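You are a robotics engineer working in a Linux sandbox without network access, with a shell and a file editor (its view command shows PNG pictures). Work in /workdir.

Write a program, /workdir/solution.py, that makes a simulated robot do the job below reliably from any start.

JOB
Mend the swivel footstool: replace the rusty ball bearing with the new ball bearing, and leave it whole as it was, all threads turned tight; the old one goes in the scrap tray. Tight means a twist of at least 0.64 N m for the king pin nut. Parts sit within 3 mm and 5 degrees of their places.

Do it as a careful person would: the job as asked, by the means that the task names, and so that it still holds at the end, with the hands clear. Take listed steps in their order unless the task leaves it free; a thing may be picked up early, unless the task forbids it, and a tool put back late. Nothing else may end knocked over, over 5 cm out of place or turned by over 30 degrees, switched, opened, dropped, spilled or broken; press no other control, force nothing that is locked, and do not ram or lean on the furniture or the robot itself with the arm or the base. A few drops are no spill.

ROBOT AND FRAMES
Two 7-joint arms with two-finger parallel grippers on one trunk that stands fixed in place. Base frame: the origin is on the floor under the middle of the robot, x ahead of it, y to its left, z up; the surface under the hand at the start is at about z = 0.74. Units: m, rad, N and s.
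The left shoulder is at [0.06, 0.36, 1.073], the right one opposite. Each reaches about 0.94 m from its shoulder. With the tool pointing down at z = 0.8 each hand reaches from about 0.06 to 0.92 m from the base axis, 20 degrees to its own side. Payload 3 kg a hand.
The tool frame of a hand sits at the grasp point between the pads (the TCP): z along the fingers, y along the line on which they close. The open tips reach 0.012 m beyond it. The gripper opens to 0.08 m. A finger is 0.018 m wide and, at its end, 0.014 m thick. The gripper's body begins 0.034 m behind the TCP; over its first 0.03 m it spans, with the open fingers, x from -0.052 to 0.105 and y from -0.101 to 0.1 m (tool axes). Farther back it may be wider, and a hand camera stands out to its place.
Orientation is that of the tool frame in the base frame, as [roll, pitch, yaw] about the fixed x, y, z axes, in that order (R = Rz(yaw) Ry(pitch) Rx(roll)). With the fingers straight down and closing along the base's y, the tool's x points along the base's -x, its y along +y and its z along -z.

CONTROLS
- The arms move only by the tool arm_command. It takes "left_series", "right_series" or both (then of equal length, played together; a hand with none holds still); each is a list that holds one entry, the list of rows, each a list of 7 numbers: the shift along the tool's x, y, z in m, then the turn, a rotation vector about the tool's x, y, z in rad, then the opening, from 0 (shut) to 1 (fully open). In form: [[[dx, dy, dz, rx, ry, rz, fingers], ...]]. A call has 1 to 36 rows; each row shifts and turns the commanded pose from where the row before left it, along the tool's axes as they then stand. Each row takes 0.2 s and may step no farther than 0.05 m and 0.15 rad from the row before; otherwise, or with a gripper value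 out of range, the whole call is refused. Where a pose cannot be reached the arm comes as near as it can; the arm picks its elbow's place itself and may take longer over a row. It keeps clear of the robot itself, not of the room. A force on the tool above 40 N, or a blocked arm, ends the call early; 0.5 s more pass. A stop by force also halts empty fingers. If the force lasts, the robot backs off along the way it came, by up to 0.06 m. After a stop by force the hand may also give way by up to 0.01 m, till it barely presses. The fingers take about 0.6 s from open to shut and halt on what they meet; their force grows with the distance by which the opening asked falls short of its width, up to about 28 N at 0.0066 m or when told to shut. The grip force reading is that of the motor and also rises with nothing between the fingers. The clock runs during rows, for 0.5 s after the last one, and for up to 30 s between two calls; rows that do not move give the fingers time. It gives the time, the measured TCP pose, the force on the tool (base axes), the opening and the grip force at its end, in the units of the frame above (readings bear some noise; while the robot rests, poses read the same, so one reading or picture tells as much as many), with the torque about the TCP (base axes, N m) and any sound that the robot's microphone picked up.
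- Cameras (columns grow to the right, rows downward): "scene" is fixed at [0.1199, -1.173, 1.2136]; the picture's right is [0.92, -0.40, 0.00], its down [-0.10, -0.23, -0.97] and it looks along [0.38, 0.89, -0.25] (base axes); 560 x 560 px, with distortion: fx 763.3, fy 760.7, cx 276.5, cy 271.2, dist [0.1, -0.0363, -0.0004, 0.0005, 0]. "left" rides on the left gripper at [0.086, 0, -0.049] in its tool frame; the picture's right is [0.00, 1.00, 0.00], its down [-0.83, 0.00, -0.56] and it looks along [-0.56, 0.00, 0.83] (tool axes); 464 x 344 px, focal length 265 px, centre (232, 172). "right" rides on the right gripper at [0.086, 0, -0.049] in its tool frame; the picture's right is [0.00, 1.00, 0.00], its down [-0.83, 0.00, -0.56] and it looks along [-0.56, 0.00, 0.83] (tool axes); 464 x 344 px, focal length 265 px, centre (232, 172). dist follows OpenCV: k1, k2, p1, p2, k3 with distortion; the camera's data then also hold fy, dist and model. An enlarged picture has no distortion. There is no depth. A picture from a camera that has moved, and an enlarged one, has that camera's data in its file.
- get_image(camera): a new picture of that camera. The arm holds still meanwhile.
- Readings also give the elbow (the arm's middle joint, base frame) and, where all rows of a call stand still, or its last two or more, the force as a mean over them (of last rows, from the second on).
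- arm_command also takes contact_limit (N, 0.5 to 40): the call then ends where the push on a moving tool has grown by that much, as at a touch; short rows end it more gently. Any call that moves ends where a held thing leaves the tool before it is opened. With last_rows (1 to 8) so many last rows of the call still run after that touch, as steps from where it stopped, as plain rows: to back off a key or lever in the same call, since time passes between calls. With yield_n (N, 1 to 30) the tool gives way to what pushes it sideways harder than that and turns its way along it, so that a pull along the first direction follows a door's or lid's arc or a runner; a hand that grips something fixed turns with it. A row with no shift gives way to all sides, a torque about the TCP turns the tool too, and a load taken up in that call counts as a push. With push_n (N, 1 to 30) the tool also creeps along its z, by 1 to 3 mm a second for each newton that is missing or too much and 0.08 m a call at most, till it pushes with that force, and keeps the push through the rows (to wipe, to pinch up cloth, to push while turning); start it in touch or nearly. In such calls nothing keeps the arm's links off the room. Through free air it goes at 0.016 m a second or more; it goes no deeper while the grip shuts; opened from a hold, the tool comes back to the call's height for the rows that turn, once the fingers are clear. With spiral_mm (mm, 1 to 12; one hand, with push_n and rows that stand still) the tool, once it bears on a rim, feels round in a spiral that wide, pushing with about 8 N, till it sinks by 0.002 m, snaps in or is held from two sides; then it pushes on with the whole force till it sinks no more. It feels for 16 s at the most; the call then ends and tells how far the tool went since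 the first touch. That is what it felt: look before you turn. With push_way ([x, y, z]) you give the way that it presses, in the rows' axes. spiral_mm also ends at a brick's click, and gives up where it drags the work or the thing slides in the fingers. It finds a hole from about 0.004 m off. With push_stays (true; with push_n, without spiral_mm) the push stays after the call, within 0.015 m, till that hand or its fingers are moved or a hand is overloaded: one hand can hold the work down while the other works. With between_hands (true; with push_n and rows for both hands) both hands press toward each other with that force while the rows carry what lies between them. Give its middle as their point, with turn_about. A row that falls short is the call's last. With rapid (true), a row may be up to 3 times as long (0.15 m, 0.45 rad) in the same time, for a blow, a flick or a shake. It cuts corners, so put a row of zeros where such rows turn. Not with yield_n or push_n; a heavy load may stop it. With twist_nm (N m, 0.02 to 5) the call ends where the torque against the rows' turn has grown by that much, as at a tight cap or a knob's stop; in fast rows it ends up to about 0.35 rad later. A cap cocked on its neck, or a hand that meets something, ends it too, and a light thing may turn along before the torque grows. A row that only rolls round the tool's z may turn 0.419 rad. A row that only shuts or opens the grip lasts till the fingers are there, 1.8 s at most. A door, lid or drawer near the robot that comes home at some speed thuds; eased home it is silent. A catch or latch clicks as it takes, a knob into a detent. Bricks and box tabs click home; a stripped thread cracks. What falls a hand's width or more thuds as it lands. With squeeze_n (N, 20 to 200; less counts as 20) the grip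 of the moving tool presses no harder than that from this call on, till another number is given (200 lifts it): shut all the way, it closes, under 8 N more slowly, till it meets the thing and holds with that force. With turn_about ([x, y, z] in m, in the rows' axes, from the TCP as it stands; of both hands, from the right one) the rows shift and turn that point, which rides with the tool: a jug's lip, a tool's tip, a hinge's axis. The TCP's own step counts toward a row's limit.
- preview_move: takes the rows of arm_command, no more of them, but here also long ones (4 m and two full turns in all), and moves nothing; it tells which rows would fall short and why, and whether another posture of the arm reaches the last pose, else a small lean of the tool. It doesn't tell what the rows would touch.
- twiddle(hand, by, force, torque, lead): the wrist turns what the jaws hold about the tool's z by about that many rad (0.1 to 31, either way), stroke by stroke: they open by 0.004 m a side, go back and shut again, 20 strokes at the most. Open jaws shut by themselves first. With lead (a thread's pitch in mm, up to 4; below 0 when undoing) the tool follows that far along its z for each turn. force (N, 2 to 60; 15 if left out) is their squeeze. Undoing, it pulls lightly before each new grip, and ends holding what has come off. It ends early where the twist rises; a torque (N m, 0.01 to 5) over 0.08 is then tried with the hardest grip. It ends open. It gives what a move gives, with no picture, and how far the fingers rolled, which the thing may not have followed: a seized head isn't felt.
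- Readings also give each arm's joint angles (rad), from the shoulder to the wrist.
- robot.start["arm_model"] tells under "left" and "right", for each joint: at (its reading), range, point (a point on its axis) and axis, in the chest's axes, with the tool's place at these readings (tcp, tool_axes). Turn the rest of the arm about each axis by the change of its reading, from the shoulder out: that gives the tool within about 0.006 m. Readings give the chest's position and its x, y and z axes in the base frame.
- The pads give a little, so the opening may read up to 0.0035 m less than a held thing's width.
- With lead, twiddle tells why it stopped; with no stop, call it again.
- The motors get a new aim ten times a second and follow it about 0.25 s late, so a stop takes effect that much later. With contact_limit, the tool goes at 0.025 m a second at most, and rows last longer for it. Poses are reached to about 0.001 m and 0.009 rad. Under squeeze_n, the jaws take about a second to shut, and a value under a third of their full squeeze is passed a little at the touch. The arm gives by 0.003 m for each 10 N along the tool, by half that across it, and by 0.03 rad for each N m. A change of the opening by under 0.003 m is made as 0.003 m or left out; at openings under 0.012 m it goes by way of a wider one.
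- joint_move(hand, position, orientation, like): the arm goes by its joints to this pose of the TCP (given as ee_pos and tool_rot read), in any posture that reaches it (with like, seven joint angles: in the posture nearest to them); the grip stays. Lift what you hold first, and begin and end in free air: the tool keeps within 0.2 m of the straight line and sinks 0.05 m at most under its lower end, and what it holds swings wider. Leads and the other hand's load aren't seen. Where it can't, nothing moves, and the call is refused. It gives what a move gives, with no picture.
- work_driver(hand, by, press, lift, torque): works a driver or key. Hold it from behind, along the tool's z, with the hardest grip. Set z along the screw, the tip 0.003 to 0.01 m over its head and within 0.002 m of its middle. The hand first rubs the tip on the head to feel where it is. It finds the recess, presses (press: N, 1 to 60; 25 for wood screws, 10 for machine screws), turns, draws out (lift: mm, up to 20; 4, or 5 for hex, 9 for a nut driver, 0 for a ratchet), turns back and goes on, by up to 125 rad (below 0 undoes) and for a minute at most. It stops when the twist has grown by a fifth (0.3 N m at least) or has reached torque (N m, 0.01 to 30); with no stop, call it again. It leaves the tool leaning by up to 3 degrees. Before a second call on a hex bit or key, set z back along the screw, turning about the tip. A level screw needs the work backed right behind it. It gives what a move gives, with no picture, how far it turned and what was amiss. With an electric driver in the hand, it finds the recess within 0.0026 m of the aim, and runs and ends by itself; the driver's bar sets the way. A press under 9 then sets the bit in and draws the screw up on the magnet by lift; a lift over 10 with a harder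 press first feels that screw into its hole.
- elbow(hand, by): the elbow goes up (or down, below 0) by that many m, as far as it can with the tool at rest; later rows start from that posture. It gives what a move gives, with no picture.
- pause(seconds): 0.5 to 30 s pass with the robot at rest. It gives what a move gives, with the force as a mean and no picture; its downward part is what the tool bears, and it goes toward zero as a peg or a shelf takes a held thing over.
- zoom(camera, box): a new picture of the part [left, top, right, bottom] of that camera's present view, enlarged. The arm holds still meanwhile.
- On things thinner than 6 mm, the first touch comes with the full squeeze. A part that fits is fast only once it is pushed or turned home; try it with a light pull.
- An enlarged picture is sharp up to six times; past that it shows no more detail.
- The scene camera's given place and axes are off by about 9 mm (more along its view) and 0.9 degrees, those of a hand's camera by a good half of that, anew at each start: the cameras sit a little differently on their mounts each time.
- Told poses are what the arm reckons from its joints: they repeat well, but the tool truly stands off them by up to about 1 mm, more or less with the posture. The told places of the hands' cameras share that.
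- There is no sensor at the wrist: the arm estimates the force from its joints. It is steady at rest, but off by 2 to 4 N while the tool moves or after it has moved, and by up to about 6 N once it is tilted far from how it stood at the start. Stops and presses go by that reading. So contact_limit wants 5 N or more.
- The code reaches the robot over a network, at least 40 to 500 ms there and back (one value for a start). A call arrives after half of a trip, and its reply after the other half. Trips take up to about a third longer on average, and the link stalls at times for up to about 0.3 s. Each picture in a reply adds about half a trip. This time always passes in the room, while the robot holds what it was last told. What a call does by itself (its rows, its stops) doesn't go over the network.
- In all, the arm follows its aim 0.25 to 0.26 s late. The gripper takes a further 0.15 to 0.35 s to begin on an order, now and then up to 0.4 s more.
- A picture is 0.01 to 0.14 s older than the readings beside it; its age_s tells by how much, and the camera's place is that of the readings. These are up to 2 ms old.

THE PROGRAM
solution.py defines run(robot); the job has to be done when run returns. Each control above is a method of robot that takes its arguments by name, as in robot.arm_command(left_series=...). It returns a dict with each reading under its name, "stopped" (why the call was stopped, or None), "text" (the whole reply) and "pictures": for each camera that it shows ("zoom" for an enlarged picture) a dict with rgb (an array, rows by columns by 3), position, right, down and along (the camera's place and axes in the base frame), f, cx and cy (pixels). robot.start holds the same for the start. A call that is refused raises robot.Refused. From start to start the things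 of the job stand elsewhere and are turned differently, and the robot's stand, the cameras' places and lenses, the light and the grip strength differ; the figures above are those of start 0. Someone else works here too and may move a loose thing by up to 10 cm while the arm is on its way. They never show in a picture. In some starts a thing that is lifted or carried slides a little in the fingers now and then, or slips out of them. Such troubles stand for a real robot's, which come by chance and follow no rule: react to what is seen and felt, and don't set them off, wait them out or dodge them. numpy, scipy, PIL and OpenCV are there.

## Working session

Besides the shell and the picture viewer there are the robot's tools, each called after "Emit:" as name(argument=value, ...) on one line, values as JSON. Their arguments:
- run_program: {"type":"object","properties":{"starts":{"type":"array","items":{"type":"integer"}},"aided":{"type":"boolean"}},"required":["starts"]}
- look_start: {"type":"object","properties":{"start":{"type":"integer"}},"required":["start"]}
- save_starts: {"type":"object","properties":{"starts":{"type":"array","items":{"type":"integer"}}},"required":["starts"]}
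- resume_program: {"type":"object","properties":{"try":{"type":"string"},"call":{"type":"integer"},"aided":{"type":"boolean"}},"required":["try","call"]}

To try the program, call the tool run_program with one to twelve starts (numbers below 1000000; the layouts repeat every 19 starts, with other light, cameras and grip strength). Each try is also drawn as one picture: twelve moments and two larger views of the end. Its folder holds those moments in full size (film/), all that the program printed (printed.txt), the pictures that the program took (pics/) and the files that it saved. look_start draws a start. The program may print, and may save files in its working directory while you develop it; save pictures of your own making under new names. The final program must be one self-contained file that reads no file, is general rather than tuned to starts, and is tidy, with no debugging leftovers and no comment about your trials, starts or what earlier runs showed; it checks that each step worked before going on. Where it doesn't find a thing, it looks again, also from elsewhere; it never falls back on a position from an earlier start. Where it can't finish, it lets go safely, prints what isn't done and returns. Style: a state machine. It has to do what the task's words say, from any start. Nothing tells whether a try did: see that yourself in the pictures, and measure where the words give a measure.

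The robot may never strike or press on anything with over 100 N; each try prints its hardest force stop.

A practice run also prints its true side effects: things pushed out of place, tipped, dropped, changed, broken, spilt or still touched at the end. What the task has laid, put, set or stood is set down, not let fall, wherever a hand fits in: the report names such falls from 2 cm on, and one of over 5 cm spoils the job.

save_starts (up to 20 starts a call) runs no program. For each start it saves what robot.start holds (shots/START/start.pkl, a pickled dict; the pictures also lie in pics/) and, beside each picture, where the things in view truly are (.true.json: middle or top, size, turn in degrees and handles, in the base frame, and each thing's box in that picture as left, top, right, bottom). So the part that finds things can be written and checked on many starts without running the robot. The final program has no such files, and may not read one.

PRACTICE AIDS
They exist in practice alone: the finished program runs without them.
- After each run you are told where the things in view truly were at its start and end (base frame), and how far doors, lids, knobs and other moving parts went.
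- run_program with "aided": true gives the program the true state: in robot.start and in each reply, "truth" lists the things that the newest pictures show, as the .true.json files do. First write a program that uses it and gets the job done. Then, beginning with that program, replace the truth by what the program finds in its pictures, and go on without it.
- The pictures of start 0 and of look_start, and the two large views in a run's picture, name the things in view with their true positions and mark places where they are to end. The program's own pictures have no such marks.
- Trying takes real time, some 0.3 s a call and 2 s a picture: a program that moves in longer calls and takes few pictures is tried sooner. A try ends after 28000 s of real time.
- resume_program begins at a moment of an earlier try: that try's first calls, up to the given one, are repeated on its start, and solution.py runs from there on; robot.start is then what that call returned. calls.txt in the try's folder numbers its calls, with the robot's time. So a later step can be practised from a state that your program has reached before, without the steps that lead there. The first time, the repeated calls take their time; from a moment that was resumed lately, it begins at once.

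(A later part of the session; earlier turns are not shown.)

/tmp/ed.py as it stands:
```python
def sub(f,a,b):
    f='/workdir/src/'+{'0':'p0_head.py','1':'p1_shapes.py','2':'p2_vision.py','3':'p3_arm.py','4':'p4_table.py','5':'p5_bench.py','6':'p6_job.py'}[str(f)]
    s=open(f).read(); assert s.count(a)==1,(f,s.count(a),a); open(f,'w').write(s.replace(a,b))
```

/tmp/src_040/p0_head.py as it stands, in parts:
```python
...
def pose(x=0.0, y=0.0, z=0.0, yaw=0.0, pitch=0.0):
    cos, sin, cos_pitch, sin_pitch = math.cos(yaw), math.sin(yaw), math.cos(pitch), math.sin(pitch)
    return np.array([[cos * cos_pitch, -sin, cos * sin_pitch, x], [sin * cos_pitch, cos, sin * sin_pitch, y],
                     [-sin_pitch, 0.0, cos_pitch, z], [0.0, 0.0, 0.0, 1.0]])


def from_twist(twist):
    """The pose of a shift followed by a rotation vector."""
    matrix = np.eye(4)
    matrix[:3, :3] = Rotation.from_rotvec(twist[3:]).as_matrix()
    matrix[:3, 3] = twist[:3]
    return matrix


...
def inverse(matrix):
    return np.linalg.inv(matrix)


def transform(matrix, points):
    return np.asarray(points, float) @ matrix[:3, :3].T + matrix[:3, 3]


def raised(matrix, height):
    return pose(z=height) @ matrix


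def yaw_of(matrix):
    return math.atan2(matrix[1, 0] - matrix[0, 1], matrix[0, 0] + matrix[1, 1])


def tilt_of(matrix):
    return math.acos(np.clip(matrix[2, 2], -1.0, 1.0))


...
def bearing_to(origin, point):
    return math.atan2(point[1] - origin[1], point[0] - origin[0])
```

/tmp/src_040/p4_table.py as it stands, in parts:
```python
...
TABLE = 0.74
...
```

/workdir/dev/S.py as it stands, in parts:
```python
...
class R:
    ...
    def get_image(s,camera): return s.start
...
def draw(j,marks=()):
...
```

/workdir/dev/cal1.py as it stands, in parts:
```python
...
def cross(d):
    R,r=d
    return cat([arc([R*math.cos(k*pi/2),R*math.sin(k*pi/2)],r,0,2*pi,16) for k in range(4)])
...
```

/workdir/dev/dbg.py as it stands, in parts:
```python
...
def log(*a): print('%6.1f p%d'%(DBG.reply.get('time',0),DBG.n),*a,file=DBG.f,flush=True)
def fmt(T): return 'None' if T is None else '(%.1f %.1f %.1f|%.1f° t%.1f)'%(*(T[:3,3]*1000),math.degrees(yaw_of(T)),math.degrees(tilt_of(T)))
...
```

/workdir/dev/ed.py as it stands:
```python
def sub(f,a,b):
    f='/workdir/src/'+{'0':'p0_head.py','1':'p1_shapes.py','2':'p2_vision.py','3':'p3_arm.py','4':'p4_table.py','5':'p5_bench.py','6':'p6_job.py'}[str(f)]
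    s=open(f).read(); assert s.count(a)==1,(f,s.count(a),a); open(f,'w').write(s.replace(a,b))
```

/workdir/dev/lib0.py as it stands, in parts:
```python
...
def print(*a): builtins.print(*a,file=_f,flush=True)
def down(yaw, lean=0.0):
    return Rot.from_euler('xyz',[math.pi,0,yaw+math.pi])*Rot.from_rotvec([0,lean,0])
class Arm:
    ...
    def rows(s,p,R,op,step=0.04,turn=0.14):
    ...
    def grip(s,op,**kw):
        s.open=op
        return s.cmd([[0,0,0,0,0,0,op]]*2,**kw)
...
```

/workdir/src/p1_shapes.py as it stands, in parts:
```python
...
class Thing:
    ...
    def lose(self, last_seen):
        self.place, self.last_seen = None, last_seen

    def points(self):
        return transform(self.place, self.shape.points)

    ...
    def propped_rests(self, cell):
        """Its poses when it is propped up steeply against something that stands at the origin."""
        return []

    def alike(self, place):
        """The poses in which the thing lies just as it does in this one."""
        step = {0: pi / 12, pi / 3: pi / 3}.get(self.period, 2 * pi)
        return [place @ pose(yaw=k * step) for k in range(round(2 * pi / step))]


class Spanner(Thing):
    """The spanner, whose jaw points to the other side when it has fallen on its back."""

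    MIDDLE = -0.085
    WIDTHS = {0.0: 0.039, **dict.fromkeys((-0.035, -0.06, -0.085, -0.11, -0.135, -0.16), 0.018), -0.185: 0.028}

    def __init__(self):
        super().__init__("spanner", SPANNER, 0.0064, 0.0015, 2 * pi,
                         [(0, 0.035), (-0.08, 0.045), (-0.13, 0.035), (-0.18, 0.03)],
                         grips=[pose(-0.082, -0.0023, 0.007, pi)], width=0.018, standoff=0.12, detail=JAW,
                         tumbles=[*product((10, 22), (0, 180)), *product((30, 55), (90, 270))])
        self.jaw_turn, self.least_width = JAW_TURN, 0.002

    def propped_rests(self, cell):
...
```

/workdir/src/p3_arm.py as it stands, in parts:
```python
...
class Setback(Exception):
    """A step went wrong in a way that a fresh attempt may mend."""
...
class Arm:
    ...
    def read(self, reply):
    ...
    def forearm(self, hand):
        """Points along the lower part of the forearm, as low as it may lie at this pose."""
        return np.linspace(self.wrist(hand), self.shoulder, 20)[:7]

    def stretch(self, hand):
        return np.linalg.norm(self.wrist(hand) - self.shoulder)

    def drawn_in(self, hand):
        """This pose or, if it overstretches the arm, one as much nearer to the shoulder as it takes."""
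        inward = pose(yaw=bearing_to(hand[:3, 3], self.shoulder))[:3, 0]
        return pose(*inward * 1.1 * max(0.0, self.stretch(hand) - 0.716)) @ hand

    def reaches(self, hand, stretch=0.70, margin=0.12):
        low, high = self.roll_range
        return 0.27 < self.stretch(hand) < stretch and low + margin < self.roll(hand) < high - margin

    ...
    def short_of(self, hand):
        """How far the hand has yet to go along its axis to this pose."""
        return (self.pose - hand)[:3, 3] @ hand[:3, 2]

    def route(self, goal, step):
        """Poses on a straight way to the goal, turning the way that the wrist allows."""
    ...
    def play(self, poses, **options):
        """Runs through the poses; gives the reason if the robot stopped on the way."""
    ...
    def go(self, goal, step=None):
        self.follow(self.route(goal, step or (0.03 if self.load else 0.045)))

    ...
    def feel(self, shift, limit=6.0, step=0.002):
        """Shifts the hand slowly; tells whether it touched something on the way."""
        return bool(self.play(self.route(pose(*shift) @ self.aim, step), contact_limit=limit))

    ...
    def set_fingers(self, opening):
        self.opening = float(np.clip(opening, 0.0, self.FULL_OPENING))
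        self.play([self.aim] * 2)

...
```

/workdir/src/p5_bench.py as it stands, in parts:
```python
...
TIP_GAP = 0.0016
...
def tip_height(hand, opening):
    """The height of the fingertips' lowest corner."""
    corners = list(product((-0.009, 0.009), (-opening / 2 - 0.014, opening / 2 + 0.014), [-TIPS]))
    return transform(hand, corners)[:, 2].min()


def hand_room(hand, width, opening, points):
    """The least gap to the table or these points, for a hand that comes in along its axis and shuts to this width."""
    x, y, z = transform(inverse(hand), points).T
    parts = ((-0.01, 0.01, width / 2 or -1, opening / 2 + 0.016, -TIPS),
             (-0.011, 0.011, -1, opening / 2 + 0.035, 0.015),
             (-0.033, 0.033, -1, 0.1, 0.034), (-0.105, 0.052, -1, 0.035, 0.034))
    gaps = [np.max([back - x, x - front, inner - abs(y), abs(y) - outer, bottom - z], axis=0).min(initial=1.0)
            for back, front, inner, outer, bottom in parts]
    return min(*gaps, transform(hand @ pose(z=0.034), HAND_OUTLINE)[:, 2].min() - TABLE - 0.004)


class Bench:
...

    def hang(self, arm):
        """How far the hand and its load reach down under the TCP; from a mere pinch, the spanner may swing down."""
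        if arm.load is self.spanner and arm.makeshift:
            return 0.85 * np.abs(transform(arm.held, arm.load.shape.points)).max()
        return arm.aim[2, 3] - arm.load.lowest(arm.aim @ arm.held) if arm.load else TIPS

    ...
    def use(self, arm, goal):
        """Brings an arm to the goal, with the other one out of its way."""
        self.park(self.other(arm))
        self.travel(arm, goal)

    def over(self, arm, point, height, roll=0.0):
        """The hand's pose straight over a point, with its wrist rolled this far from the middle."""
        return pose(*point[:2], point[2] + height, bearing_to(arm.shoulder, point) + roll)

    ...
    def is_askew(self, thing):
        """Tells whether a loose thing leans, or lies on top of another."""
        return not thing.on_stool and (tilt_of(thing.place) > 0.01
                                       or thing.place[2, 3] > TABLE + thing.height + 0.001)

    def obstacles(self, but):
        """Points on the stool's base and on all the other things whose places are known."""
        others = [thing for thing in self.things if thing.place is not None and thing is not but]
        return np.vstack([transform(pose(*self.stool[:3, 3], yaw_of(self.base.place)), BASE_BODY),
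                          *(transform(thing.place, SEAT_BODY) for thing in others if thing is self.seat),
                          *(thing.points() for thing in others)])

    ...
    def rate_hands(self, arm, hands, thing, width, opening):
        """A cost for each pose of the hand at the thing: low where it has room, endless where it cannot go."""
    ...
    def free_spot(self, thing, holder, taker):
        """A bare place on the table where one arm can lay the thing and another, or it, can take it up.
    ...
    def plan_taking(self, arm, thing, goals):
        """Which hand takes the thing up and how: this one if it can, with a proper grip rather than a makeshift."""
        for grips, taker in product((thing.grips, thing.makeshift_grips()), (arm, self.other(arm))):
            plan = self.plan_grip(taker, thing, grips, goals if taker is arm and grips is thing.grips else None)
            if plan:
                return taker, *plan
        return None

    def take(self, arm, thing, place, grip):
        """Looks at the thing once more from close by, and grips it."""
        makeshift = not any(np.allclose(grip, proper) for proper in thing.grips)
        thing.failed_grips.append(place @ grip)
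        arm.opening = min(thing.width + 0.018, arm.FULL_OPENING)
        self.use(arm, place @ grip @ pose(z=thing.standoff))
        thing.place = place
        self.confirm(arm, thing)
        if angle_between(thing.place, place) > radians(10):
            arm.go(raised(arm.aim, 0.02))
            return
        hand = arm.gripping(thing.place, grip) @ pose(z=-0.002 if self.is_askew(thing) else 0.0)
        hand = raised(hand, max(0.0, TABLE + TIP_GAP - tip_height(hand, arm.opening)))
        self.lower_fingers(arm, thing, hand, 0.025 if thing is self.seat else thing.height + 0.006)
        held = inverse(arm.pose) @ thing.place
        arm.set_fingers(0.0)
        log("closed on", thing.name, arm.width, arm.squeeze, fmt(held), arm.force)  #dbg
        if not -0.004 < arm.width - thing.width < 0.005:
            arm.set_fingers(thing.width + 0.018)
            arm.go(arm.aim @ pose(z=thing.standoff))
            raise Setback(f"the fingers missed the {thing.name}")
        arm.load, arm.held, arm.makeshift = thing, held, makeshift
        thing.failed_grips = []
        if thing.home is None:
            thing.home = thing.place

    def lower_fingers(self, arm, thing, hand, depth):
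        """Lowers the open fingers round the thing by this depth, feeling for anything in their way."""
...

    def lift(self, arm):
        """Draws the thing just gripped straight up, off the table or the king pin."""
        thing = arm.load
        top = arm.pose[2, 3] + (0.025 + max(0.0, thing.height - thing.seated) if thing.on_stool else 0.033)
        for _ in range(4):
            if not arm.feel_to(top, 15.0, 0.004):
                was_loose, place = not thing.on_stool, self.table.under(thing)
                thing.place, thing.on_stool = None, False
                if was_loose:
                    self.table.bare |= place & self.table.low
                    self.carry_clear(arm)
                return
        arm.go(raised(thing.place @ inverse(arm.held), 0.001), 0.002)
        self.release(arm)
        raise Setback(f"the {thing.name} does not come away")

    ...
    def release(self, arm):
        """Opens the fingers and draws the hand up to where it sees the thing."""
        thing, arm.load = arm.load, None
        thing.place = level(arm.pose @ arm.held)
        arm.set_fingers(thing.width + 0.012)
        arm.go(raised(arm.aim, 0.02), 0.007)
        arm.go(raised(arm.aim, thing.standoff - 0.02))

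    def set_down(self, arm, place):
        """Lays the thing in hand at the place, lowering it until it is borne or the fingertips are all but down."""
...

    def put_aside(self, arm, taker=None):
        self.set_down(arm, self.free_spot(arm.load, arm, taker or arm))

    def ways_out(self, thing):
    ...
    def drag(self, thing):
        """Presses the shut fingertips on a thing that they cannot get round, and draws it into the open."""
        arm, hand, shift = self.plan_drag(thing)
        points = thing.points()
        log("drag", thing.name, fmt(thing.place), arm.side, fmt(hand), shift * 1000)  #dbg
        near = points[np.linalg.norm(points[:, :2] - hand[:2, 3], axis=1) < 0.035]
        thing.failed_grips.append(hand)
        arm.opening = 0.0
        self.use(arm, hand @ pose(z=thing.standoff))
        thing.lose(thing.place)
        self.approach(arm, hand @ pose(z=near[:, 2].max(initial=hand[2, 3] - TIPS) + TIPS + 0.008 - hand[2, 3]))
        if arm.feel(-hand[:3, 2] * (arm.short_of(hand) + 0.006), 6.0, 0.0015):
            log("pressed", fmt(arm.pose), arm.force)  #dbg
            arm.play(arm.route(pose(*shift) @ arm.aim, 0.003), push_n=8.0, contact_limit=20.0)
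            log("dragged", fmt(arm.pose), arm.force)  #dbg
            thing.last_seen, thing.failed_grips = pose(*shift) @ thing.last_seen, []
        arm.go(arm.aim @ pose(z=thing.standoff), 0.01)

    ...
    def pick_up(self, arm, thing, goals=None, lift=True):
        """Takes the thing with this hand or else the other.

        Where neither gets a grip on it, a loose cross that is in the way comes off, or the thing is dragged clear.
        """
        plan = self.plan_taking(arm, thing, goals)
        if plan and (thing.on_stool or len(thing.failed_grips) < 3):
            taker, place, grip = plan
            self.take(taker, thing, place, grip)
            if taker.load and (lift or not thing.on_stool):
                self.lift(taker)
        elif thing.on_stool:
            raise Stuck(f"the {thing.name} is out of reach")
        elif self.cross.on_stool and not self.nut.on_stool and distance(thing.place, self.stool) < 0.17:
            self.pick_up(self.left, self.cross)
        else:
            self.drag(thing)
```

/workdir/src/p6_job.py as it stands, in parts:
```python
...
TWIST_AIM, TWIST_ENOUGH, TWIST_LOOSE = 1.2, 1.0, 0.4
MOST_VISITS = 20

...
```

```bash
cd /workdir && cat > /tmp/e2.py <<'EOF'
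exec(open('dev/ed.py').read())
sub(1,'''        return []

    def pinches(self, along):
        """Poses of a hand whose fingers close level across it, this far from the jaw, however it lies."""
        point, yaw = transform(self.place, (along, 0, -0.002)), bearing_to((0, 0), self.place[:3, 0])
        hands = [pose(*point, yaw + way, radians(lean)) @ pose(z=0.002) for way in (0, pi) for lean in range(-30, 31, 15)]
        return [raised(hand, max(0.0, TABLE + TIP_GAP - tip_height(hand, 0.0))) for hand in hands]
''','''        return []
''')
sub(1,'''    WIDTHS = {0.0: 0.039, **dict.fromkeys((-0.035, -0.06, -0.085, -0.11, -0.135, -0.16), 0.018), -0.185: 0.028}
''','''    WIDTHS = ((0.0, 0.039), *((-0.035 - 0.025 * k, 0.018) for k in range(6)), (-0.185, 0.028))
''')
sub(5,'''def hand_room(hand,''','''def off_table(hand, opening):
    """This pose, raised as far as it takes to keep the fingertips off the table."""
    return raised(hand, max(0.0, TABLE + TIP_GAP - tip_height(hand, opening)))


def hand_room(hand,''')
sub(5,'''    def hang(self, arm):
        """How far the hand and its load reach down under the TCP; from a mere pinch, the spanner may swing down."""
        if arm.load is self.spanner and arm.makeshift:
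''','''    def dangles(self, arm):
        """Tells whether the hand holds the spanner by a mere pinch, from which it may swing down."""
        return arm.load is self.spanner and arm.makeshift

    def hang(self, arm):
        """How far the hand and its load may reach down under the TCP."""
        if self.dangles(arm):
''')
sub(5,'''        makeshift = not any(np.allclose(grip, proper) for proper in thing.grips)
        thing.failed_grips.append(place @ grip)''','''        thing.failed_grips.append(place @ grip)''')
sub(5,'''        hand = raised(hand, max(0.0, TABLE + TIP_GAP - tip_height(hand, arm.opening)))
        self.lower_fingers(arm, thing, hand, 0.025 if thing is self.seat else thing.height + 0.006)
        held = inverse(arm.pose) @ thing.place
        arm.set_fingers(0.0)
        log("closed on", thing.name, arm.width, arm.squeeze, fmt(held), arm.force)  #dbg
        if not -0.004 < arm.width - thing.width < 0.005:
            arm.set_fingers(thing.width + 0.018)
            arm.go(arm.aim @ pose(z=thing.standoff))
            raise Setback(f"the fingers missed the {thing.name}")
        arm.load, arm.held, arm.makeshift = thing, held, makeshift
        thing.failed_grips = []
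        if thing.home is None:
            thing.home = thing.place
''','''        depth = 0.025 if thing is self.seat else thing.height + 0.006
        self.lower_fingers(arm, thing, off_table(hand, arm.opening), depth)
        self.shut_fingers(arm, thing, thing.place, thing.width - 0.004, thing.width + 0.005)
        arm.makeshift = not any(np.allclose(grip, proper) for proper in thing.grips)

    def plan_pinch(self):
        """The best pinch across the spanner, however it lies: the arm, its pose, the grip and its width."""
        spanner, plans = self.spanner, []
        yaw = bearing_to((0, 0), spanner.place[:3, 0])
        for arm, (along, width), way in product(self.arms, spanner.WIDTHS, (0, pi)):
            point = transform(spanner.place, (along, 0, 0))
            hands = [off_table(pose(*point, yaw + way, radians(lean)), 0.0) for lean in range(-30, 31, 15)]
            costs = self.rate_hands(arm, hands, spanner, 0.0, width + 0.018) + 8 * abs(along - spanner.MIDDLE)
            plans += [(cost, arm, hand, pose(along, yaw=way), width)
                      for cost, hand in zip(costs, hands) if np.isfinite(cost) and not arm.load]
        return min(plans, key=lambda plan: plan[0])[1:] if plans else None

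    def pinch(self, arm, hand, grip, width):
        """Lifts the spanner out of a tight spot by a pinch, which only serves to lay it out in the open."""
        spanner, place = self.spanner, self.spanner.place
        log("pinch", arm.side, fmt(hand), "along %.0f" % (1000 * grip[0, 3]), "of", fmt(place))  #dbg
        spanner.failed_grips.append(hand)
        arm.opening = width + 0.018
        self.use(arm, hand @ pose(z=spanner.standoff))
        spanner.lose(place)
        self.lower_fingers(arm, spanner, hand, 0.03)
        self.shut_fingers(arm, spanner, place, spanner.least_width, width + 0.004)
        arm.makeshift = True
        self.lift(arm)
        arm.held = inverse(grip)
''')
sub(5,'''    def lift(self, arm):
''','''    def shut_fingers(self, arm, thing, place, least, most):
        """Shuts the fingers on the thing at this place; it is in hand if they stop between these widths."""
        held, opening = inverse(arm.pose) @ place, arm.opening
        arm.set_fingers(0.0)
        log("closed on", thing.name, arm.width, arm.squeeze, fmt(held), arm.force)  #dbg
        if not least < arm.width < most:
            arm.set_fingers(opening)
            arm.go(arm.aim @ pose(z=thing.standoff))
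            raise Setback(f"the fingers missed the {thing.name}")
        arm.load, arm.held = thing, held
        thing.place, thing.failed_grips = place, []
        if thing.home is None:
            thing.home = place

    def lift(self, arm):
''')
sub(5,'''        arm.set_fingers(thing.width + 0.012)
        arm.go(raised(arm.aim, 0.02), 0.007)''','''        arm.set_fingers(max(thing.width, arm.width) + 0.012)
        arm.go(raised(arm.aim, 0.02), 0.007)''')
sub(5,'''    def put_aside(self, arm, taker=None):
        self.set_down(arm, self.free_spot(arm.load, arm, taker or arm))
''','''    def lay_out(self, arm, place):
        """Lays the spanner down from a pinch, with its far end trailing; if held by its faces, it is tipped over."""
        hand = place @ inverse(arm.held)
        trail = (place @ pose(self.spanner.MIDDLE) - hand)[:2, 3]
        self.use(arm, arm.drawn_in(pose(*trail, self.hang(arm) + 0.04) @ hand))
        _peek(self, arm)  #dbg
        hand = off_table(hand @ from_twist([0, 0, 0, radians(20) if arm.width < 0.012 else 0, 0, 0]), arm.width + 0.012)
        for _ in range(3):
            touched = arm.play(arm.route(hand, 0.004), contact_limit=10.0)
            log("laid out", touched, fmt(arm.pose), fmt(hand), arm.width, arm.force)  #dbg
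            if not touched or arm.short_of(hand) < 0.02:
                break
        self.release(arm)
        self.spanner.lose(place @ pose(self.spanner.MIDDLE))

    def put_aside(self, arm, taker=None):
        place = self.free_spot(arm.load, arm, taker or arm)
        self.lay_out(arm, place) if self.dangles(arm) else self.set_down(arm, place)
''')
sub(5,'''        if arm.feel(-hand[:3, 2] * (arm.short_of(hand) + 0.006), 6.0, 0.0015):''','''        beyond = np.clip(tip_height(hand, 0.0) - TABLE - 0.003, 0.006, 0.025)
        if arm.feel(-hand[:3, 2] * (arm.short_of(hand) + beyond), 6.0, 0.0015):''')
sub(5,'''        Where neither gets a grip on it, a loose cross that is in the way comes off, or the thing is dragged clear.
        """
        plan = self.plan_taking(arm, thing, goals)
        if plan and (thing.on_stool or len(thing.failed_grips) < 3):
''','''        Where neither gets a grip on it, the spanner is pinched, a loose cross that is in the way comes off,
        or the thing is dragged clear.
        """
        plan, failures = self.plan_taking(arm, thing, goals), len(thing.failed_grips)
        if plan and (thing.on_stool or failures < (2 if thing is self.spanner else 3)):
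''')
sub(5,'''        elif self.cross.on_stool and not self.nut.on_stool and distance''','''        elif thing is self.spanner and failures < 5 and (plan := self.plan_pinch()):
            self.pinch(*plan)
        elif self.cross.on_stool and not self.nut.on_stool and distance''')
sub(6,'MOST_VISITS = 20','MOST_VISITS = 30')
EOF
python3 /tmp/e2.py && cat >> dev/dbg.py <<'EOF'

def _peek(job,arm):
    r=job.robot._r.get_image(camera='scene'); 
    from PIL import Image as _I
    _I.fromarray(r['pictures']['scene']['rgb']).save('peek_%d.png'%job.robot.n); job.robot.n+=1
    log('peek',job.robot.n-1,[(t['centre'],t['yaw'],t['tilt']) for t in r.get('truth',[]) if t['name']=='spanner'])
EOF
python3 --version; ls runs/040_start2/state_* runs/040_start18/state_* | tr '\n' ' '; for s in 2 18 4 5 23 54 7; do echo == $s; grep -a "STATE tidy" runs/040_start$s/log.txt | awk '{print $6}' | tr '\n' ' '; echo; done
```

```text
Python 3.13.15
runs/040_start18/state_108.pkl runs/040_start18/state_141.pkl runs/040_start18/state_149.pkl runs/040_start18/state_159.pkl runs/040_start18/state_164.pkl runs/040_start18/state_237.pkl runs/040_start18/state_242.pkl runs/040_start18/state_313.pkl runs/040_start18/state_319.pkl runs/040_start18/state_335.pkl runs/040_start18/state_340.pkl runs/040_start18/state_352.pkl runs/040_start18/state_358.pkl runs/040_start18/state_373.pkl runs/040_start18/state_38.pkl runs/040_start18/state_381.pkl runs/040_start18/state_387.pkl runs/040_start18/state_396.pkl runs/040_start18/state_4.pkl runs/040_start18/state_401.pkl runs/040_start18/state_404.pkl runs/040_start18/state_51.pkl runs/040_start18/state_549.pkl runs/040_start18/state_67.pkl runs/040_start18/state_86.pkl runs/040_start2/state_100.pkl runs/040_start2/state_120.pkl runs/040_start2/state_152.pkl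 runs/040_start2/state_157.pkl runs/040_start2/state_170.pkl runs/040_start2/state_176.pkl runs/040_start2/state_186.pkl runs/040_start2/state_37.pkl runs/040_start2/state_4.pkl runs/040_start2/state_49.pkl runs/040_start2/state_66.pkl runs/040_start2/state_77.pkl runs/040_start2/state_80.pkl runs/040_start2/state_92.pkl == 2
80 100 170 186 
== 18
159 237 313 335 352 373 387 401 
== 4
77 174 188 223 249 283 308 326 354 371 398 426 440 464 488 499 510 521 538 548 568 581 598 615 637 655 671 687 711 720 774 787 803 828 855 870 887 911 
== 5
155 171 189 208 225 242 260 277 295 311 330 347 365 382 400 417 435 453 472 488 507 523 541 559 575 591 607 621 636 653 670 688 704 722 737 753 769 786 803 819 
== 23
133 175 212 
== 54
73 95 183 207 231 287 336 390 407 557 609 626 649 672 695 714 
== 7
154 178 
```

```bash
cd /workdir && cat > dev/plans.py <<'EOF'
import sys,re,glob,time,math
sys.path.insert(0,'/workdir/dev'); import S, numpy as np
M=S.M
def fmt(T): return '(%.0f %.0f %.0f|%.0f t%.0f)'%(*(T[:3,3]*1000),math.degrees(M.yaw_of(T)),math.degrees(M.tilt_of(T)))
for d in sorted(glob.glob('/workdir/runs/%s_*'%sys.argv[1])):
    run=d.split('/')[-1]; last=None
    for c in re.findall(r'STATE tidy call (\d+)',open(d+'/log.txt',errors='ignore').read()):
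        j=S.job(run,int(c)); sp=j.spanner
        if sp.place is None or not j.is_askew(sp): continue
        if last is not None and np.abs(last-sp.place).max()<0.02: continue
        last=sp.place; sp.failed_grips=[]
        t0=time.time(); p=j.plan_taking(j.left,sp,None); t1=time.time(); q=j.plan_pinch(); t2=time.time()
        print(run,c,fmt(sp.place),'stool',fmt(j.stool),'| proper',p and (p[0].side,fmt(p[1]@p[2])),'| pinch',q and (q[0].side,fmt(q[1]),q[2][0,3].round(3)),'%.1f %.1f'%(t1-t0,t2-t1))
EOF
python3 dev/plans.py 040
```

```text
040_start14 216 (693 196 763|-97 t61) stool (685 154 884|-62 t0) | proper None | pinch ('left', '(707 330 761|-96 t0)', np.float64(-0.135)) 0.0 0.4
040_start14 235 (713 261 751|-94 t1) stool (685 154 884|-62 t0) | proper ('left', '(721 343 757|86 t1)') | pinch ('left', '(719 346 754|-94 t0)', np.float64(-0.085)) 0.0 0.5
040_start14 287 (647 228 776|-152 t14) stool (685 153 884|-62 t0) | proper None | pinch ('left', '(809 312 754|-153 t0)', np.float64(-0.185)) 0.0 0.5
040_start18 159 (797 274 877|-121 t43) stool (799 235 884|-6 t0) | proper None | pinch None 0.0 0.3
040_start18 237 (775 265 792|-131 t22) stool (799 235 884|-6 t0) | proper None | pinch None 0.0 0.3
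040_start18 313 (787 254 753|-126 t12) stool (799 235 884|-6 t0) | proper None | pinch None 0.0 0.3
040_start18 335 (777 271 788|-135 t25) stool (799 235 884|-6 t0) | proper None | pinch None 0.0 0.3
040_start18 352 (776 273 787|-136 t19) stool (799 235 884|-6 t0) | proper None | pinch None 0.0 0.3
040_start18 373 (778 275 793|-130 t24) stool (799 235 884|-6 t0) | proper None | pinch None 0.0 0.3
040_start2 170 (780 205 879|-136 t42) stool (785 167 885|-20 t0) | proper None | pinch None 0.0 0.3
040_start2 186 (764 214 786|-157 t19) stool (785 167 885|-20 t0) | proper None | pinch None 0.0 0.3
040_start23 175 (711 199 882|155 t49) stool (677 190 885|-86 t0) | proper None | pinch None 0.0 0.3
040_start23 212 (707 163 756|173 t48) stool (677 190 885|-86 t0) | proper None | pinch None 0.0 0.3
040_start27 179 (590 264 775|-87 t11) stool (589 231 884|-42 t0) | proper None | pinch ('left', '(584 422 754|-88 t0)', np.float64(-0.16)) 0.0 0.4
040_start27 251 (546 244 883|-149 t2) stool (589 230 884|-42 t0) | proper ('left', '(616 288 888|31 t2)') | pinch ('left', '(663 313 880|31 t0)', np.float64(-0.135)) 0.0 0.3
040_start29 151 (632 366 896|-104 t51) stool (641 352 885|-121 t0) | proper None | pinch ('left', '(632 366 896|83 t15)', np.float64(0.0)) 0.0 0.3
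040_start29 176 (620 334 900|-23 t51) stool (641 352 885|-121 t0) | proper None | pinch ('left', '(620 334 900|-17 t0)', np.float64(0.0)) 0.0 0.3
040_start29 189 (608 341 774|-18 t10) stool (641 352 885|-121 t0) | proper None | pinch None 0.0 0.3
040_start34 202 (803 322 863|-101 t42) stool (797 282 885|12 t0) | proper None | pinch ('left', '(806 371 828|87 t30)', np.float64(-0.06)) 0.0 0.3
040_start34 216 (793 335 780|-101 t20) stool (797 282 885|12 t0) | proper None | pinch ('left', '(817 491 754|81 t0)', np.float64(-0.16)) 0.0 0.3
040_start34 239 (792 329 777|-96 t24) stool (797 282 885|12 t0) | proper None | pinch ('left', '(803 487 755|-94 t0)', np.float64(-0.16)) 0.0 0.3
040_start34 269 (781 325 786|-72 t49) stool (797 282 885|12 t0) | proper None | pinch ('left', '(741 426 771|-68 t0)', np.float64(-0.11)) 0.0 0.3
040_start34 342 (797 293 904|-106 t58) stool (797 282 885|12 t0) | proper None | pinch ('left', '(797 293 904|-91 t0)', np.float64(0.0)) 0.0 0.3
040_start34 363 (754 330 783|-129 t13) stool (797 282 885|12 t0) | proper None | pinch ('left', '(852 453 756|-129 t15)', np.float64(-0.16)) 0.0 0.3
040_start4 174 (731 187 782|163 t23) stool (677 190 885|-85 t0) | proper None | pinch None 0.0 0.3
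040_start4 188 (730 187 778|164 t21) stool (677 190 885|-85 t0) | proper None | pinch None 0.0 0.3
040_start4 249 (731 188 780|163 t22) stool (677 190 885|-85 t0) | proper None | pinch None 0.0 0.3
040_start4 371 (732 188 782|163 t20) stool (677 190 885|-85 t0) | proper None | pinch None 0.0 0.3
040_start4 398 (731 188 779|164 t18) stool (677 190 885|-85 t0) | proper None | pinch None 0.0 0.2
040_start4 426 (731 189 777|163 t28) stool (677 190 885|-85 t0) | proper None | pinch None 0.0 0.2
040_start4 440 (733 187 782|163 t21) stool (677 190 885|-85 t0) | proper None | pinch None 0.0 0.2
040_start4 488 (733 191 771|164 t8) stool (677 190 885|-85 t0) | proper None | pinch None 0.0 0.3
040_start4 538 (731 188 774|163 t20) stool (677 190 885|-85 t0) | proper None | pinch None 0.0 0.2
040_start4 568 (732 188 779|163 t24) stool (677 190 885|-85 t0) | proper None | pinch None 0.0 0.2
040_start4 598 (733 186 777|164 t24) stool (677 190 885|-85 t0) | proper None | pinch None 0.0 0.2
040_start4 637 (722 188 780|157 t10) stool (673 190 885|-85 t0) | proper None | pinch ('left', '(800 156 767|158 t0)', np.float64(-0.085)) 0.0 0.2
040_start4 671 (724 187 779|157 t12) stool (673 190 885|-85 t0) | proper None | pinch ('left', '(801 155 763|158 t0)', np.float64(-0.085)) 0.0 0.3
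040_start4 711 (725 192 785|156 t11) stool (673 190 885|-85 t0) | proper None | pinch None 0.0 0.3
040_start4 774 (648 225 901|-141 t49) stool (673 190 885|-85 t0) | proper None | pinch ('left', '(648 225 901|40 t0)', np.float64(0.0)) 0.0 0.4
040_start4 787 (649 223 899|-145 t52) stool (673 190 885|-85 t0) | proper None | pinch ('left', '(649 223 899|43 t0)', np.float64(0.0)) 0.0 0.4
040_start4 803 (641 241 784|-142 t14) stool (673 190 885|-85 t0) | proper None | pinch ('left', '(783 354 754|-141 t0)', np.float64(-0.185)) 0.0 0.3
040_start4 855 (661 216 893|-134 t47) stool (674 189 885|-85 t0) | proper None | pinch ('left', '(732 299 776|-131 t30)', np.float64(-0.16)) 0.0 0.2
040_start4 870 (654 237 789|-130 t50) stool (674 189 885|-85 t0) | proper None | pinch ('left', '(764 351 766|-134 t0)', np.float64(-0.16)) 0.0 0.2
040_start4 887 (647 245 783|-142 t14) stool (674 189 885|-85 t0) | proper None | pinch ('left', '(770 343 754|-141 t0)', np.float64(-0.16)) 0.0 0.2
040_start5 155 (759 319 895|-125 t49) stool (770 299 885|-83 t0) | proper None | pinch None 0.0 0.2
040_start5 171 (691 335 773|-151 t2) stool (770 299 885|-83 t0) | proper None | pinch None 0.0 0.2
040_start5 189 (689 338 773|-154 t5) stool (770 299 885|-83 t0) | proper None | pinch None 0.0 0.2
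040_start5 208 (691 336 770|-151 t3) stool (770 299 885|-83 t0) | proper None | pinch None 0.0 0.2
040_start5 225 (689 339 774|-153 t3) stool (770 299 885|-83 t0) | proper None | pinch None 0.0 0.2
040_start5 242 (689 338 774|-153 t1) stool (770 299 885|-83 t0) | proper None | pinch None 0.0 0.4
040_start5 260 (691 337 775|-151 t2) stool (770 299 885|-83 t0) | proper None | pinch None 0.0 0.4
040_start5 277 (690 338 775|-152 t4) stool (770 299 885|-83 t0) | proper None | pinch None 0.0 0.4
040_start5 311 (690 337 774|-151 t2) stool (770 299 885|-83 t0) | proper None | pinch None 0.0 0.4
040_start5 330 (691 336 774|-150 t3) stool (770 299 885|-83 t0) | proper None | pinch None 0.0 0.4
040_start5 347 (692 337 774|-150 t2) stool (770 299 885|-83 t0) | proper None | pinch None 0.0 0.4
040_start5 365 (691 339 775|-151 t2) stool (770 299 885|-83 t0) | proper None | pinch None 0.0 0.3
040_start5 400 (690 340 774|-152 t4) stool (770 299 885|-83 t0) | proper None | pinch None 0.0 0.4
040_start5 417 (691 340 773|-151 t4) stool (770 299 885|-83 t0) | proper None | pinch None 0.0 0.3
040_start5 435 (692 338 774|-149 t3) stool (770 299 885|-83 t0) | proper None | pinch None 0.0 0.2
040_start5 472 (692 338 774|-149 t4) stool (770 299 885|-83 t0) | proper None | pinch None 0.0 0.3
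040_start5 488 (691 340 775|-150 t3) stool (770 299 885|-83 t0) | proper None | pinch None 0.0 0.3
040_start5 523 (691 340 774|-149 t11) stool (770 299 885|-83 t0) | proper None | pinch None 0.0 0.3
040_start5 541 (689 344 774|-152 t3) stool (770 299 885|-83 t0) | proper None | pinch None 0.0 0.3
040_start5 559 (690 343 775|-150 t6) stool (770 299 885|-83 t0) | proper None | pinch None 0.0 0.3
040_start5 575 (691 341 774|-149 t2) stool (770 299 885|-83 t0) | proper None | pinch None 0.0 0.3
040_start5 688 (691 341 772|-149 t0) stool (770 299 885|-83 t0) | proper None | pinch None 0.0 0.2
040_start5 704 (691 341 775|-149 t4) stool (770 299 885|-83 t0) | proper None | pinch None 0.0 0.2
040_start5 722 (691 341 773|-149 t2) stool (770 299 885|-83 t0) | proper None | pinch None 0.0 0.2
040_start5 753 (691 341 769|-148 t1) stool (770 299 885|-83 t0) | proper None | pinch None 0.0 0.2
040_start5 769 (693 337 774|-144 t3) stool (770 299 885|-83 t0) | proper None | pinch None 0.0 0.2
040_start5 819 (693 337 775|-144 t5) stool (770 299 885|-83 t0) | proper None | pinch None 0.0 0.2
040_start54 183 (621 341 893|-103 t52) stool (634 317 885|-49 t0) | proper None | pinch ('left', '(621 341 893|88 t0)', np.float64(0.0)) 0.0 0.2
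040_start54 207 (621 341 892|-101 t51) stool (634 317 885|-49 t0) | proper None | pinch ('left', '(621 341 892|-92 t0)', np.float64(0.0)) 0.0 0.2
040_start54 231 (626 337 862|-76 t52) stool (634 317 885|-49 t0) | proper None | pinch ('left', '(624 424 795|-89 t15)', np.float64(-0.11)) 0.0 0.2
040_start54 287 (646 363 759|-88 t57) stool (634 317 885|-49 t0) | proper None | pinch ('left', '(642 448 760|-87 t0)', np.float64(-0.085)) 0.0 0.3
040_start54 336 (645 364 763|-87 t56) stool (634 317 885|-49 t0) | proper None | pinch ('left', '(643 424 762|-88 t15)', np.float64(-0.06)) 0.0 0.2
040_start54 557 (645 364 761|-87 t58) stool (634 317 885|-49 t0) | proper None | pinch ('left', '(643 424 760|-88 t15)', np.float64(-0.06)) 0.0 0.3
040_start54 609 (643 364 766|-88 t52) stool (634 317 885|-49 t0) | proper None | pinch ('left', '(641 548 756|91 t0)', np.float64(-0.185)) 0.0 0.3
040_start54 649 (654 364 776|-79 t8) stool (634 317 885|-49 t0) | proper None | pinch None 0.0 0.2
040_start7 154 (615 190 775|175 t8) stool (585 172 885|-20 t0) | proper None | pinch ('left', '(772 175 754|174 t0)', np.float64(-0.16)) 0.0 0.2
040_start8 176 (588 237 914|-99 t60) stool (589 230 885|-43 t0) | proper None | pinch ('left', '(588 237 914|-88 t0)', np.float64(0.0)) 0.0 0.3
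040_start8 215 (587 243 901|-99 t54) stool (589 230 885|-43 t0) | proper None | pinch ('left', '(587 243 901|-89 t0)', np.float64(0.0)) 0.0 0.4
040_start8 240 (715 459 743|9 t1) stool (589 230 885|-43 t0) | proper None | pinch ('left', '(655 449 754|9 t0)', np.float64(-0.06)) 0.0 0.3
040_start8 290 (539 338 750|175 t11) stool (589 230 885|-43 t0) | proper None | pinch ('left', '(721 322 779|175 t0)', np.float64(-0.185)) 0.0 0.2
```

```bash
cd /workdir && cat > dev/why.py <<'EOF'
import sys,re,glob,time,math
sys.path.insert(0,'/workdir/dev'); import S, numpy as np
M=S.M
globals().update({k:v for k,v in M.__dict__.items() if not k.startswith('__')})
def fmt(T): return '(%.0f %.0f %.0f|%.0f t%.0f)'%(*(T[:3,3]*1000),math.degrees(M.yaw_of(T)),math.degrees(M.tilt_of(T)))
for a in sys.argv[1:]:
    run,c=a.split(':'); j=S.job(run,int(c)); sp=j.spanner; arm=j.left
    print(a,fmt(sp.place),'end',np.round(1000*transform(sp.place,(-0.2,0,0))),'stool',fmt(j.stool),'cross',fmt(j.cross.place),'base',fmt(j.base.place))
    obs=j.obstacles(sp); own=sp.points(); yaw=bearing_to((0,0),sp.place[:3,0]); rows=[]
    for (along,width),way,lean in product(sp.WIDTHS,(0,pi),range(-45,46,15)):
        hand=off_table(pose(*transform(sp.place,(along,0,0)),yaw+way,radians(lean)),0.0); op=width+0.018
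        above=hand@pose(z=sp.standoff); way_in=[hand]+[raised(above,r) for r in np.arange(0,max(0.01,0.99-above[2,3]),0.03)]
        v=dict(reach=0.70-arm.stretch(hand),reachtop=0.712-arm.stretch(way_in[-1]),roll=0.01 if arm.reaches(hand,1.0) else -0.1,fore=KDTree(obs).query(arm.forearm(hand))[0].min()-0.07,
          own=hand_room(hand,0,op,own[np.linalg.norm(own-hand[:3,3],axis=1)>0.045]),obs=hand_room(hand,0,op,obs),obsw=hand_room(hand,width,op,obs),way=min(hand_room(s,0,op,obs) for s in [raised(hand,0.03),*way_in[1:]]))
        rows.append((min(v.values()),along,way,lean,v))
    for m,along,way,lean,v in sorted(rows,key=lambda r:-r[0])[:5]: print('   %.3f %.0f %3d'%(along,way,lean),' '.join('%s %.0f'%(k,1000*x) for k,x in v.items()))
EOF
python3 dev/why.py 040_start18:159 040_start18:237 040_start2:170 040_start2:186 040_start23:175 040_start23:212 040_start29:189 040_start4:174 040_start5:155 040_start5:171 040_start54:649
```

```text
040_start18:159 (797 274 877|-121 t43) end [863. 409. 745.] stool (799 235 884|-6 t0) cross (798 235 874|38 t0) base (797 235 768|-6 t0)
   -0.035 0   0 reach 37 reachtop 40 roll 10 fore 117 own -0 obs -5 obsw -5 way -2
   -0.035 3   0 reach 37 reachtop 40 roll 10 fore 117 own -0 obs -5 obsw -5 way -2
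   -0.135 0   0 reach 2 reachtop 11 roll 10 fore 62 own -5 obs 6 obsw 6 way 8
   -0.060 0 -15 reach 6 reachtop -6 roll 10 fore 111 own 3 obs -5 obsw -5 way 4
   -0.060 3  15 reach 6 reachtop -6 roll 10 fore 111 own -1 obs -5 obsw -5 way 4
040_start18:237 (775 265 792|-131 t22) end [898. 417. 750.] stool (799 235 884|-6 t0) cross (798 235 875|74 t0) base (797 235 768|-6 t0)
   -0.160 0  15 reach -4 reachtop 34 roll 10 fore 27 own 5 obs -6 obsw -6 way 1
   -0.135 0   0 reach -17 reachtop -6 roll 10 fore 44 own 18 obs 2 obsw 2 way 2
   -0.185 0  15 reach -20 reachtop 19 roll 10 fore 23 own 6 obs 11 obsw 11 way 16
   -0.185 0  30 reach 1 reachtop 63 roll 10 fore 15 own -6 obs -22 obsw -22 way -8
   -0.110 0   0 reach -1 reachtop 8 roll 10 fore 49 own 17 obs -22 obsw -22 way -22
040_start2:170 (780 205 879|-136 t42) end [880. 315. 746.] stool (785 167 885|-20 t0) cross (785 166 876|-54 t0) base (785 166 769|-20 t0)
   -0.035 0   0 reach 38 reachtop 41 roll 10 fore 117 own 0 obs -6 obsw -6 way -3
   -0.035 3   0 reach 38 reachtop 41 roll 10 fore 117 own 0 obs -6 obsw -6 way -3
   -0.035 0 -15 reach 7 reachtop -8 roll 10 fore 125 own 11 obs -7 obsw -7 way -4
   -0.035 3  15 reach 7 reachtop -8 roll 10 fore 125 own 11 obs -7 obsw -7 way -4
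   -0.135 0   0 reach -8 reachtop 1 roll 10 fore 59 own -5 obs -1 obsw -1 way -1
040_start2:186 (764 214 786|-157 t19) end [943. 294. 749.] stool (785 167 885|-20 t0) cross (786 167 877|-37 t0) base (785 166 769|-20 t0)
   -0.185 0  30 reach -25 reachtop 56 roll 10 fore -10 own -3 obs -24 obsw -24 way -13
   -0.110 0   0 reach -28 reachtop -17 roll 10 fore 42 own 19 obs -24 obsw -24 way -24
   -0.135 0  15 reach -10 reachtop 36 roll 10 fore 9 own 6 obs -29 obsw -29 way -23
   -0.160 0  15 reach -32 reachtop 16 roll 10 fore 14 own 6 obs -13 obsw -13 way -5
   0.000 3 -45 reach 141 reachtop 241 roll 10 fore 57 own -8 obs -26 obsw -26 way -35
040_start23:175 (711 199 882|155 t49) end [849. 160. 743.] stool (677 190 885|-86 t0) cross (677 191 876|-49 t0) base (674 191 769|-85 t0)
   -0.035 0   0 reach 92 reachtop 94 roll 10 fore 112 own -3 obs -3 obsw -3 way -0
   -0.035 3   0 reach 92 reachtop 94 roll 10 fore 112 own -3 obs -3 obsw -3 way -0
   -0.035 0 -15 reach 36 reachtop 6 roll 10 fore 126 own 6 obs -5 obsw -5 way 2
   -0.035 3  15 reach 36 reachtop 6 roll 10 fore 126 own 6 obs -5 obsw -5 way 2
   0.000 0   0 reach 117 reachtop 114 roll 10 fore 141 own 22 obs -6 obsw -5 way 15
040_start23:212 (707 163 756|173 t48) end [906. 141. 751.] stool (677 190 885|-86 t0) cross (676 190 876|-91 t0) base (674 191 769|-85 t0)
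   -0.110 0   0 reach -6 reachtop 9 roll 10 fore 13 own 21 obs -2 obsw -2 way 1
   -0.160 0  15 reach -10 reachtop 44 roll 10 fore -13 own 13 obs 4 obsw 4 way 16
   -0.085 0   0 reach 19 reachtop 33 roll 10 fore 10 own 20 obs -16 obsw -16 way -16
   -0.135 0  15 reach 14 reachtop 68 roll 10 fore -17 own 11 obs -8 obsw -8 way 0
   -0.160 3 -15 reach -10 reachtop 44 roll 10 fore -13 own 0 obs -17 obsw -17 way -16
040_start29:189 (608 341 774|-18 t10) end [419. 400. 747.] stool (641 352 885|-121 t0) cross (641 351 876|-129 t0) base (640 349 769|-121 t0)
   -0.085 0   0 reach 307 reachtop 318 roll 10 fore 90 own 22 obs -8 obsw -8 way -8
   -0.110 0   0 reach 328 reachtop 342 roll 10 fore 106 own 24 obs -8 obsw -8 way -1
   -0.160 0   0 reach 371 reachtop 388 roll 10 fore 120 own 26 obs -8 obsw -8 way -7
   -0.160 3   0 reach 371 reachtop 388 roll 10 fore 120 own 19 obs -8 obsw -8 way -7
   -0.160 0 -15 reach 404 reachtop 468 roll 10 fore 111 own 17 obs -8 obsw -8 way -8
040_start4:174 (731 187 782|163 t23) end [922. 137. 746.] stool (677 190 885|-85 t0) cross (676 191 876|-48 t0) base (675 190 769|-85 t0)
   -0.085 0   0 reach 4 reachtop 14 roll 10 fore 25 own 17 obs -4 obsw -4 way 12
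   -0.060 0   0 reach 29 reachtop 38 roll 10 fore 25 own 16 obs -9 obsw -7 way -1
   -0.085 3   0 reach 4 reachtop 14 roll 10 fore 25 own 11 obs -10 obsw -10 way -10
   -0.085 0  15 reach 49 reachtop 100 roll 10 fore -11 own 5 obs -6 obsw -6 way 1
   -0.135 0  15 reach -1 reachtop 52 roll 10 fore -12 own 5 obs 6 obsw 6 way 20
040_start5:155 (759 319 895|-125 t49) end [832. 430. 745.] stool (770 299 885|-83 t0) cross (769 300 876|-47 t0) base (769 299 769|-83 t0)
   0.000 0   0 reach 87 reachtop 82 roll 10 fore 160 own 22 obs -2 obsw -2 way 28
   0.000 3   0 reach 87 reachtop 82 roll 10 fore 160 own 22 obs -2 obsw -2 way 28
   0.000 0 -15 reach 58 reachtop 36 roll 10 fore 161 own 26 obs -2 obsw -2 way 27
   0.000 3  15 reach 58 reachtop 36 roll 10 fore 161 own 26 obs -2 obsw -2 way 27
   0.000 0  45 reach 144 reachtop 179 roll 10 fore 111 own 33 obs -2 obsw -1 way 19
040_start5:171 (691 335 773|-151 t2) end [867. 431. 772.] stool (770 299 885|-83 t0) cross (769 299 876|-12 t0) base (769 299 769|-83 t0)
   -0.160 0   0 reach 8 reachtop 17 roll 10 fore 40 own 33 obs -10 obsw -10 way -10
   -0.185 0  15 reach 27 reachtop 72 roll 10 fore 24 own 18 obs -14 obsw -14 way -6
   -0.185 0   0 reach -14 reachtop -5 roll 10 fore 37 own 35 obs 15 obsw 15 way 15
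   0.000 3 -45 reach 222 reachtop 339 roll 10 fore 110 own -21 obs -21 obsw -21 way -20
   0.000 3 -30 reach 210 reachtop 293 roll 10 fore 93 own 6 obs -21 obsw -21 way -28
040_start54:649 (654 364 776|-79 t8) end [615. 558. 748.] stool (634 317 885|-49 t0) cross (633 317 876|-50 t0) base (633 319 769|-51 t0)
   -0.085 0   0 reach 194 reachtop 205 roll 10 fore 38 own 23 obs -3 obsw -3 way 9
   -0.060 0 -15 reach 194 reachtop 206 roll 10 fore 47 own 15 obs -3 obsw -3 way 3
   -0.060 0 -30 reach 188 reachtop 200 roll 10 fore 65 own -3 obs -4 obsw -4 way -3
   -0.085 0 -15 reach 193 reachtop 204 roll 10 fore 58 own 16 obs -4 obsw -4 way 10
   -0.035 0 -30 reach 190 reachtop 204 roll 10 fore 50 own -4 obs -3 obsw -3 way -5
```

```bash
cd /workdir && python3 - <<'EOF'
import sys; sys.path.insert(0,'dev'); import S, numpy as np, cv2
from PIL import Image
ims=[]
for run,c in (('040_start29',189),('040_start2',186),('040_start5',171),('040_start18',237)):
    j=S.job(run,c); im=S.draw(j,j.spanner.points()); ims.append(im[:480,100:620])
Image.fromarray(np.vstack([np.hstack(ims[:2]),np.hstack(ims[2:])])).save('/tmp/a.png')
EOF
```

```text
(no output)
```

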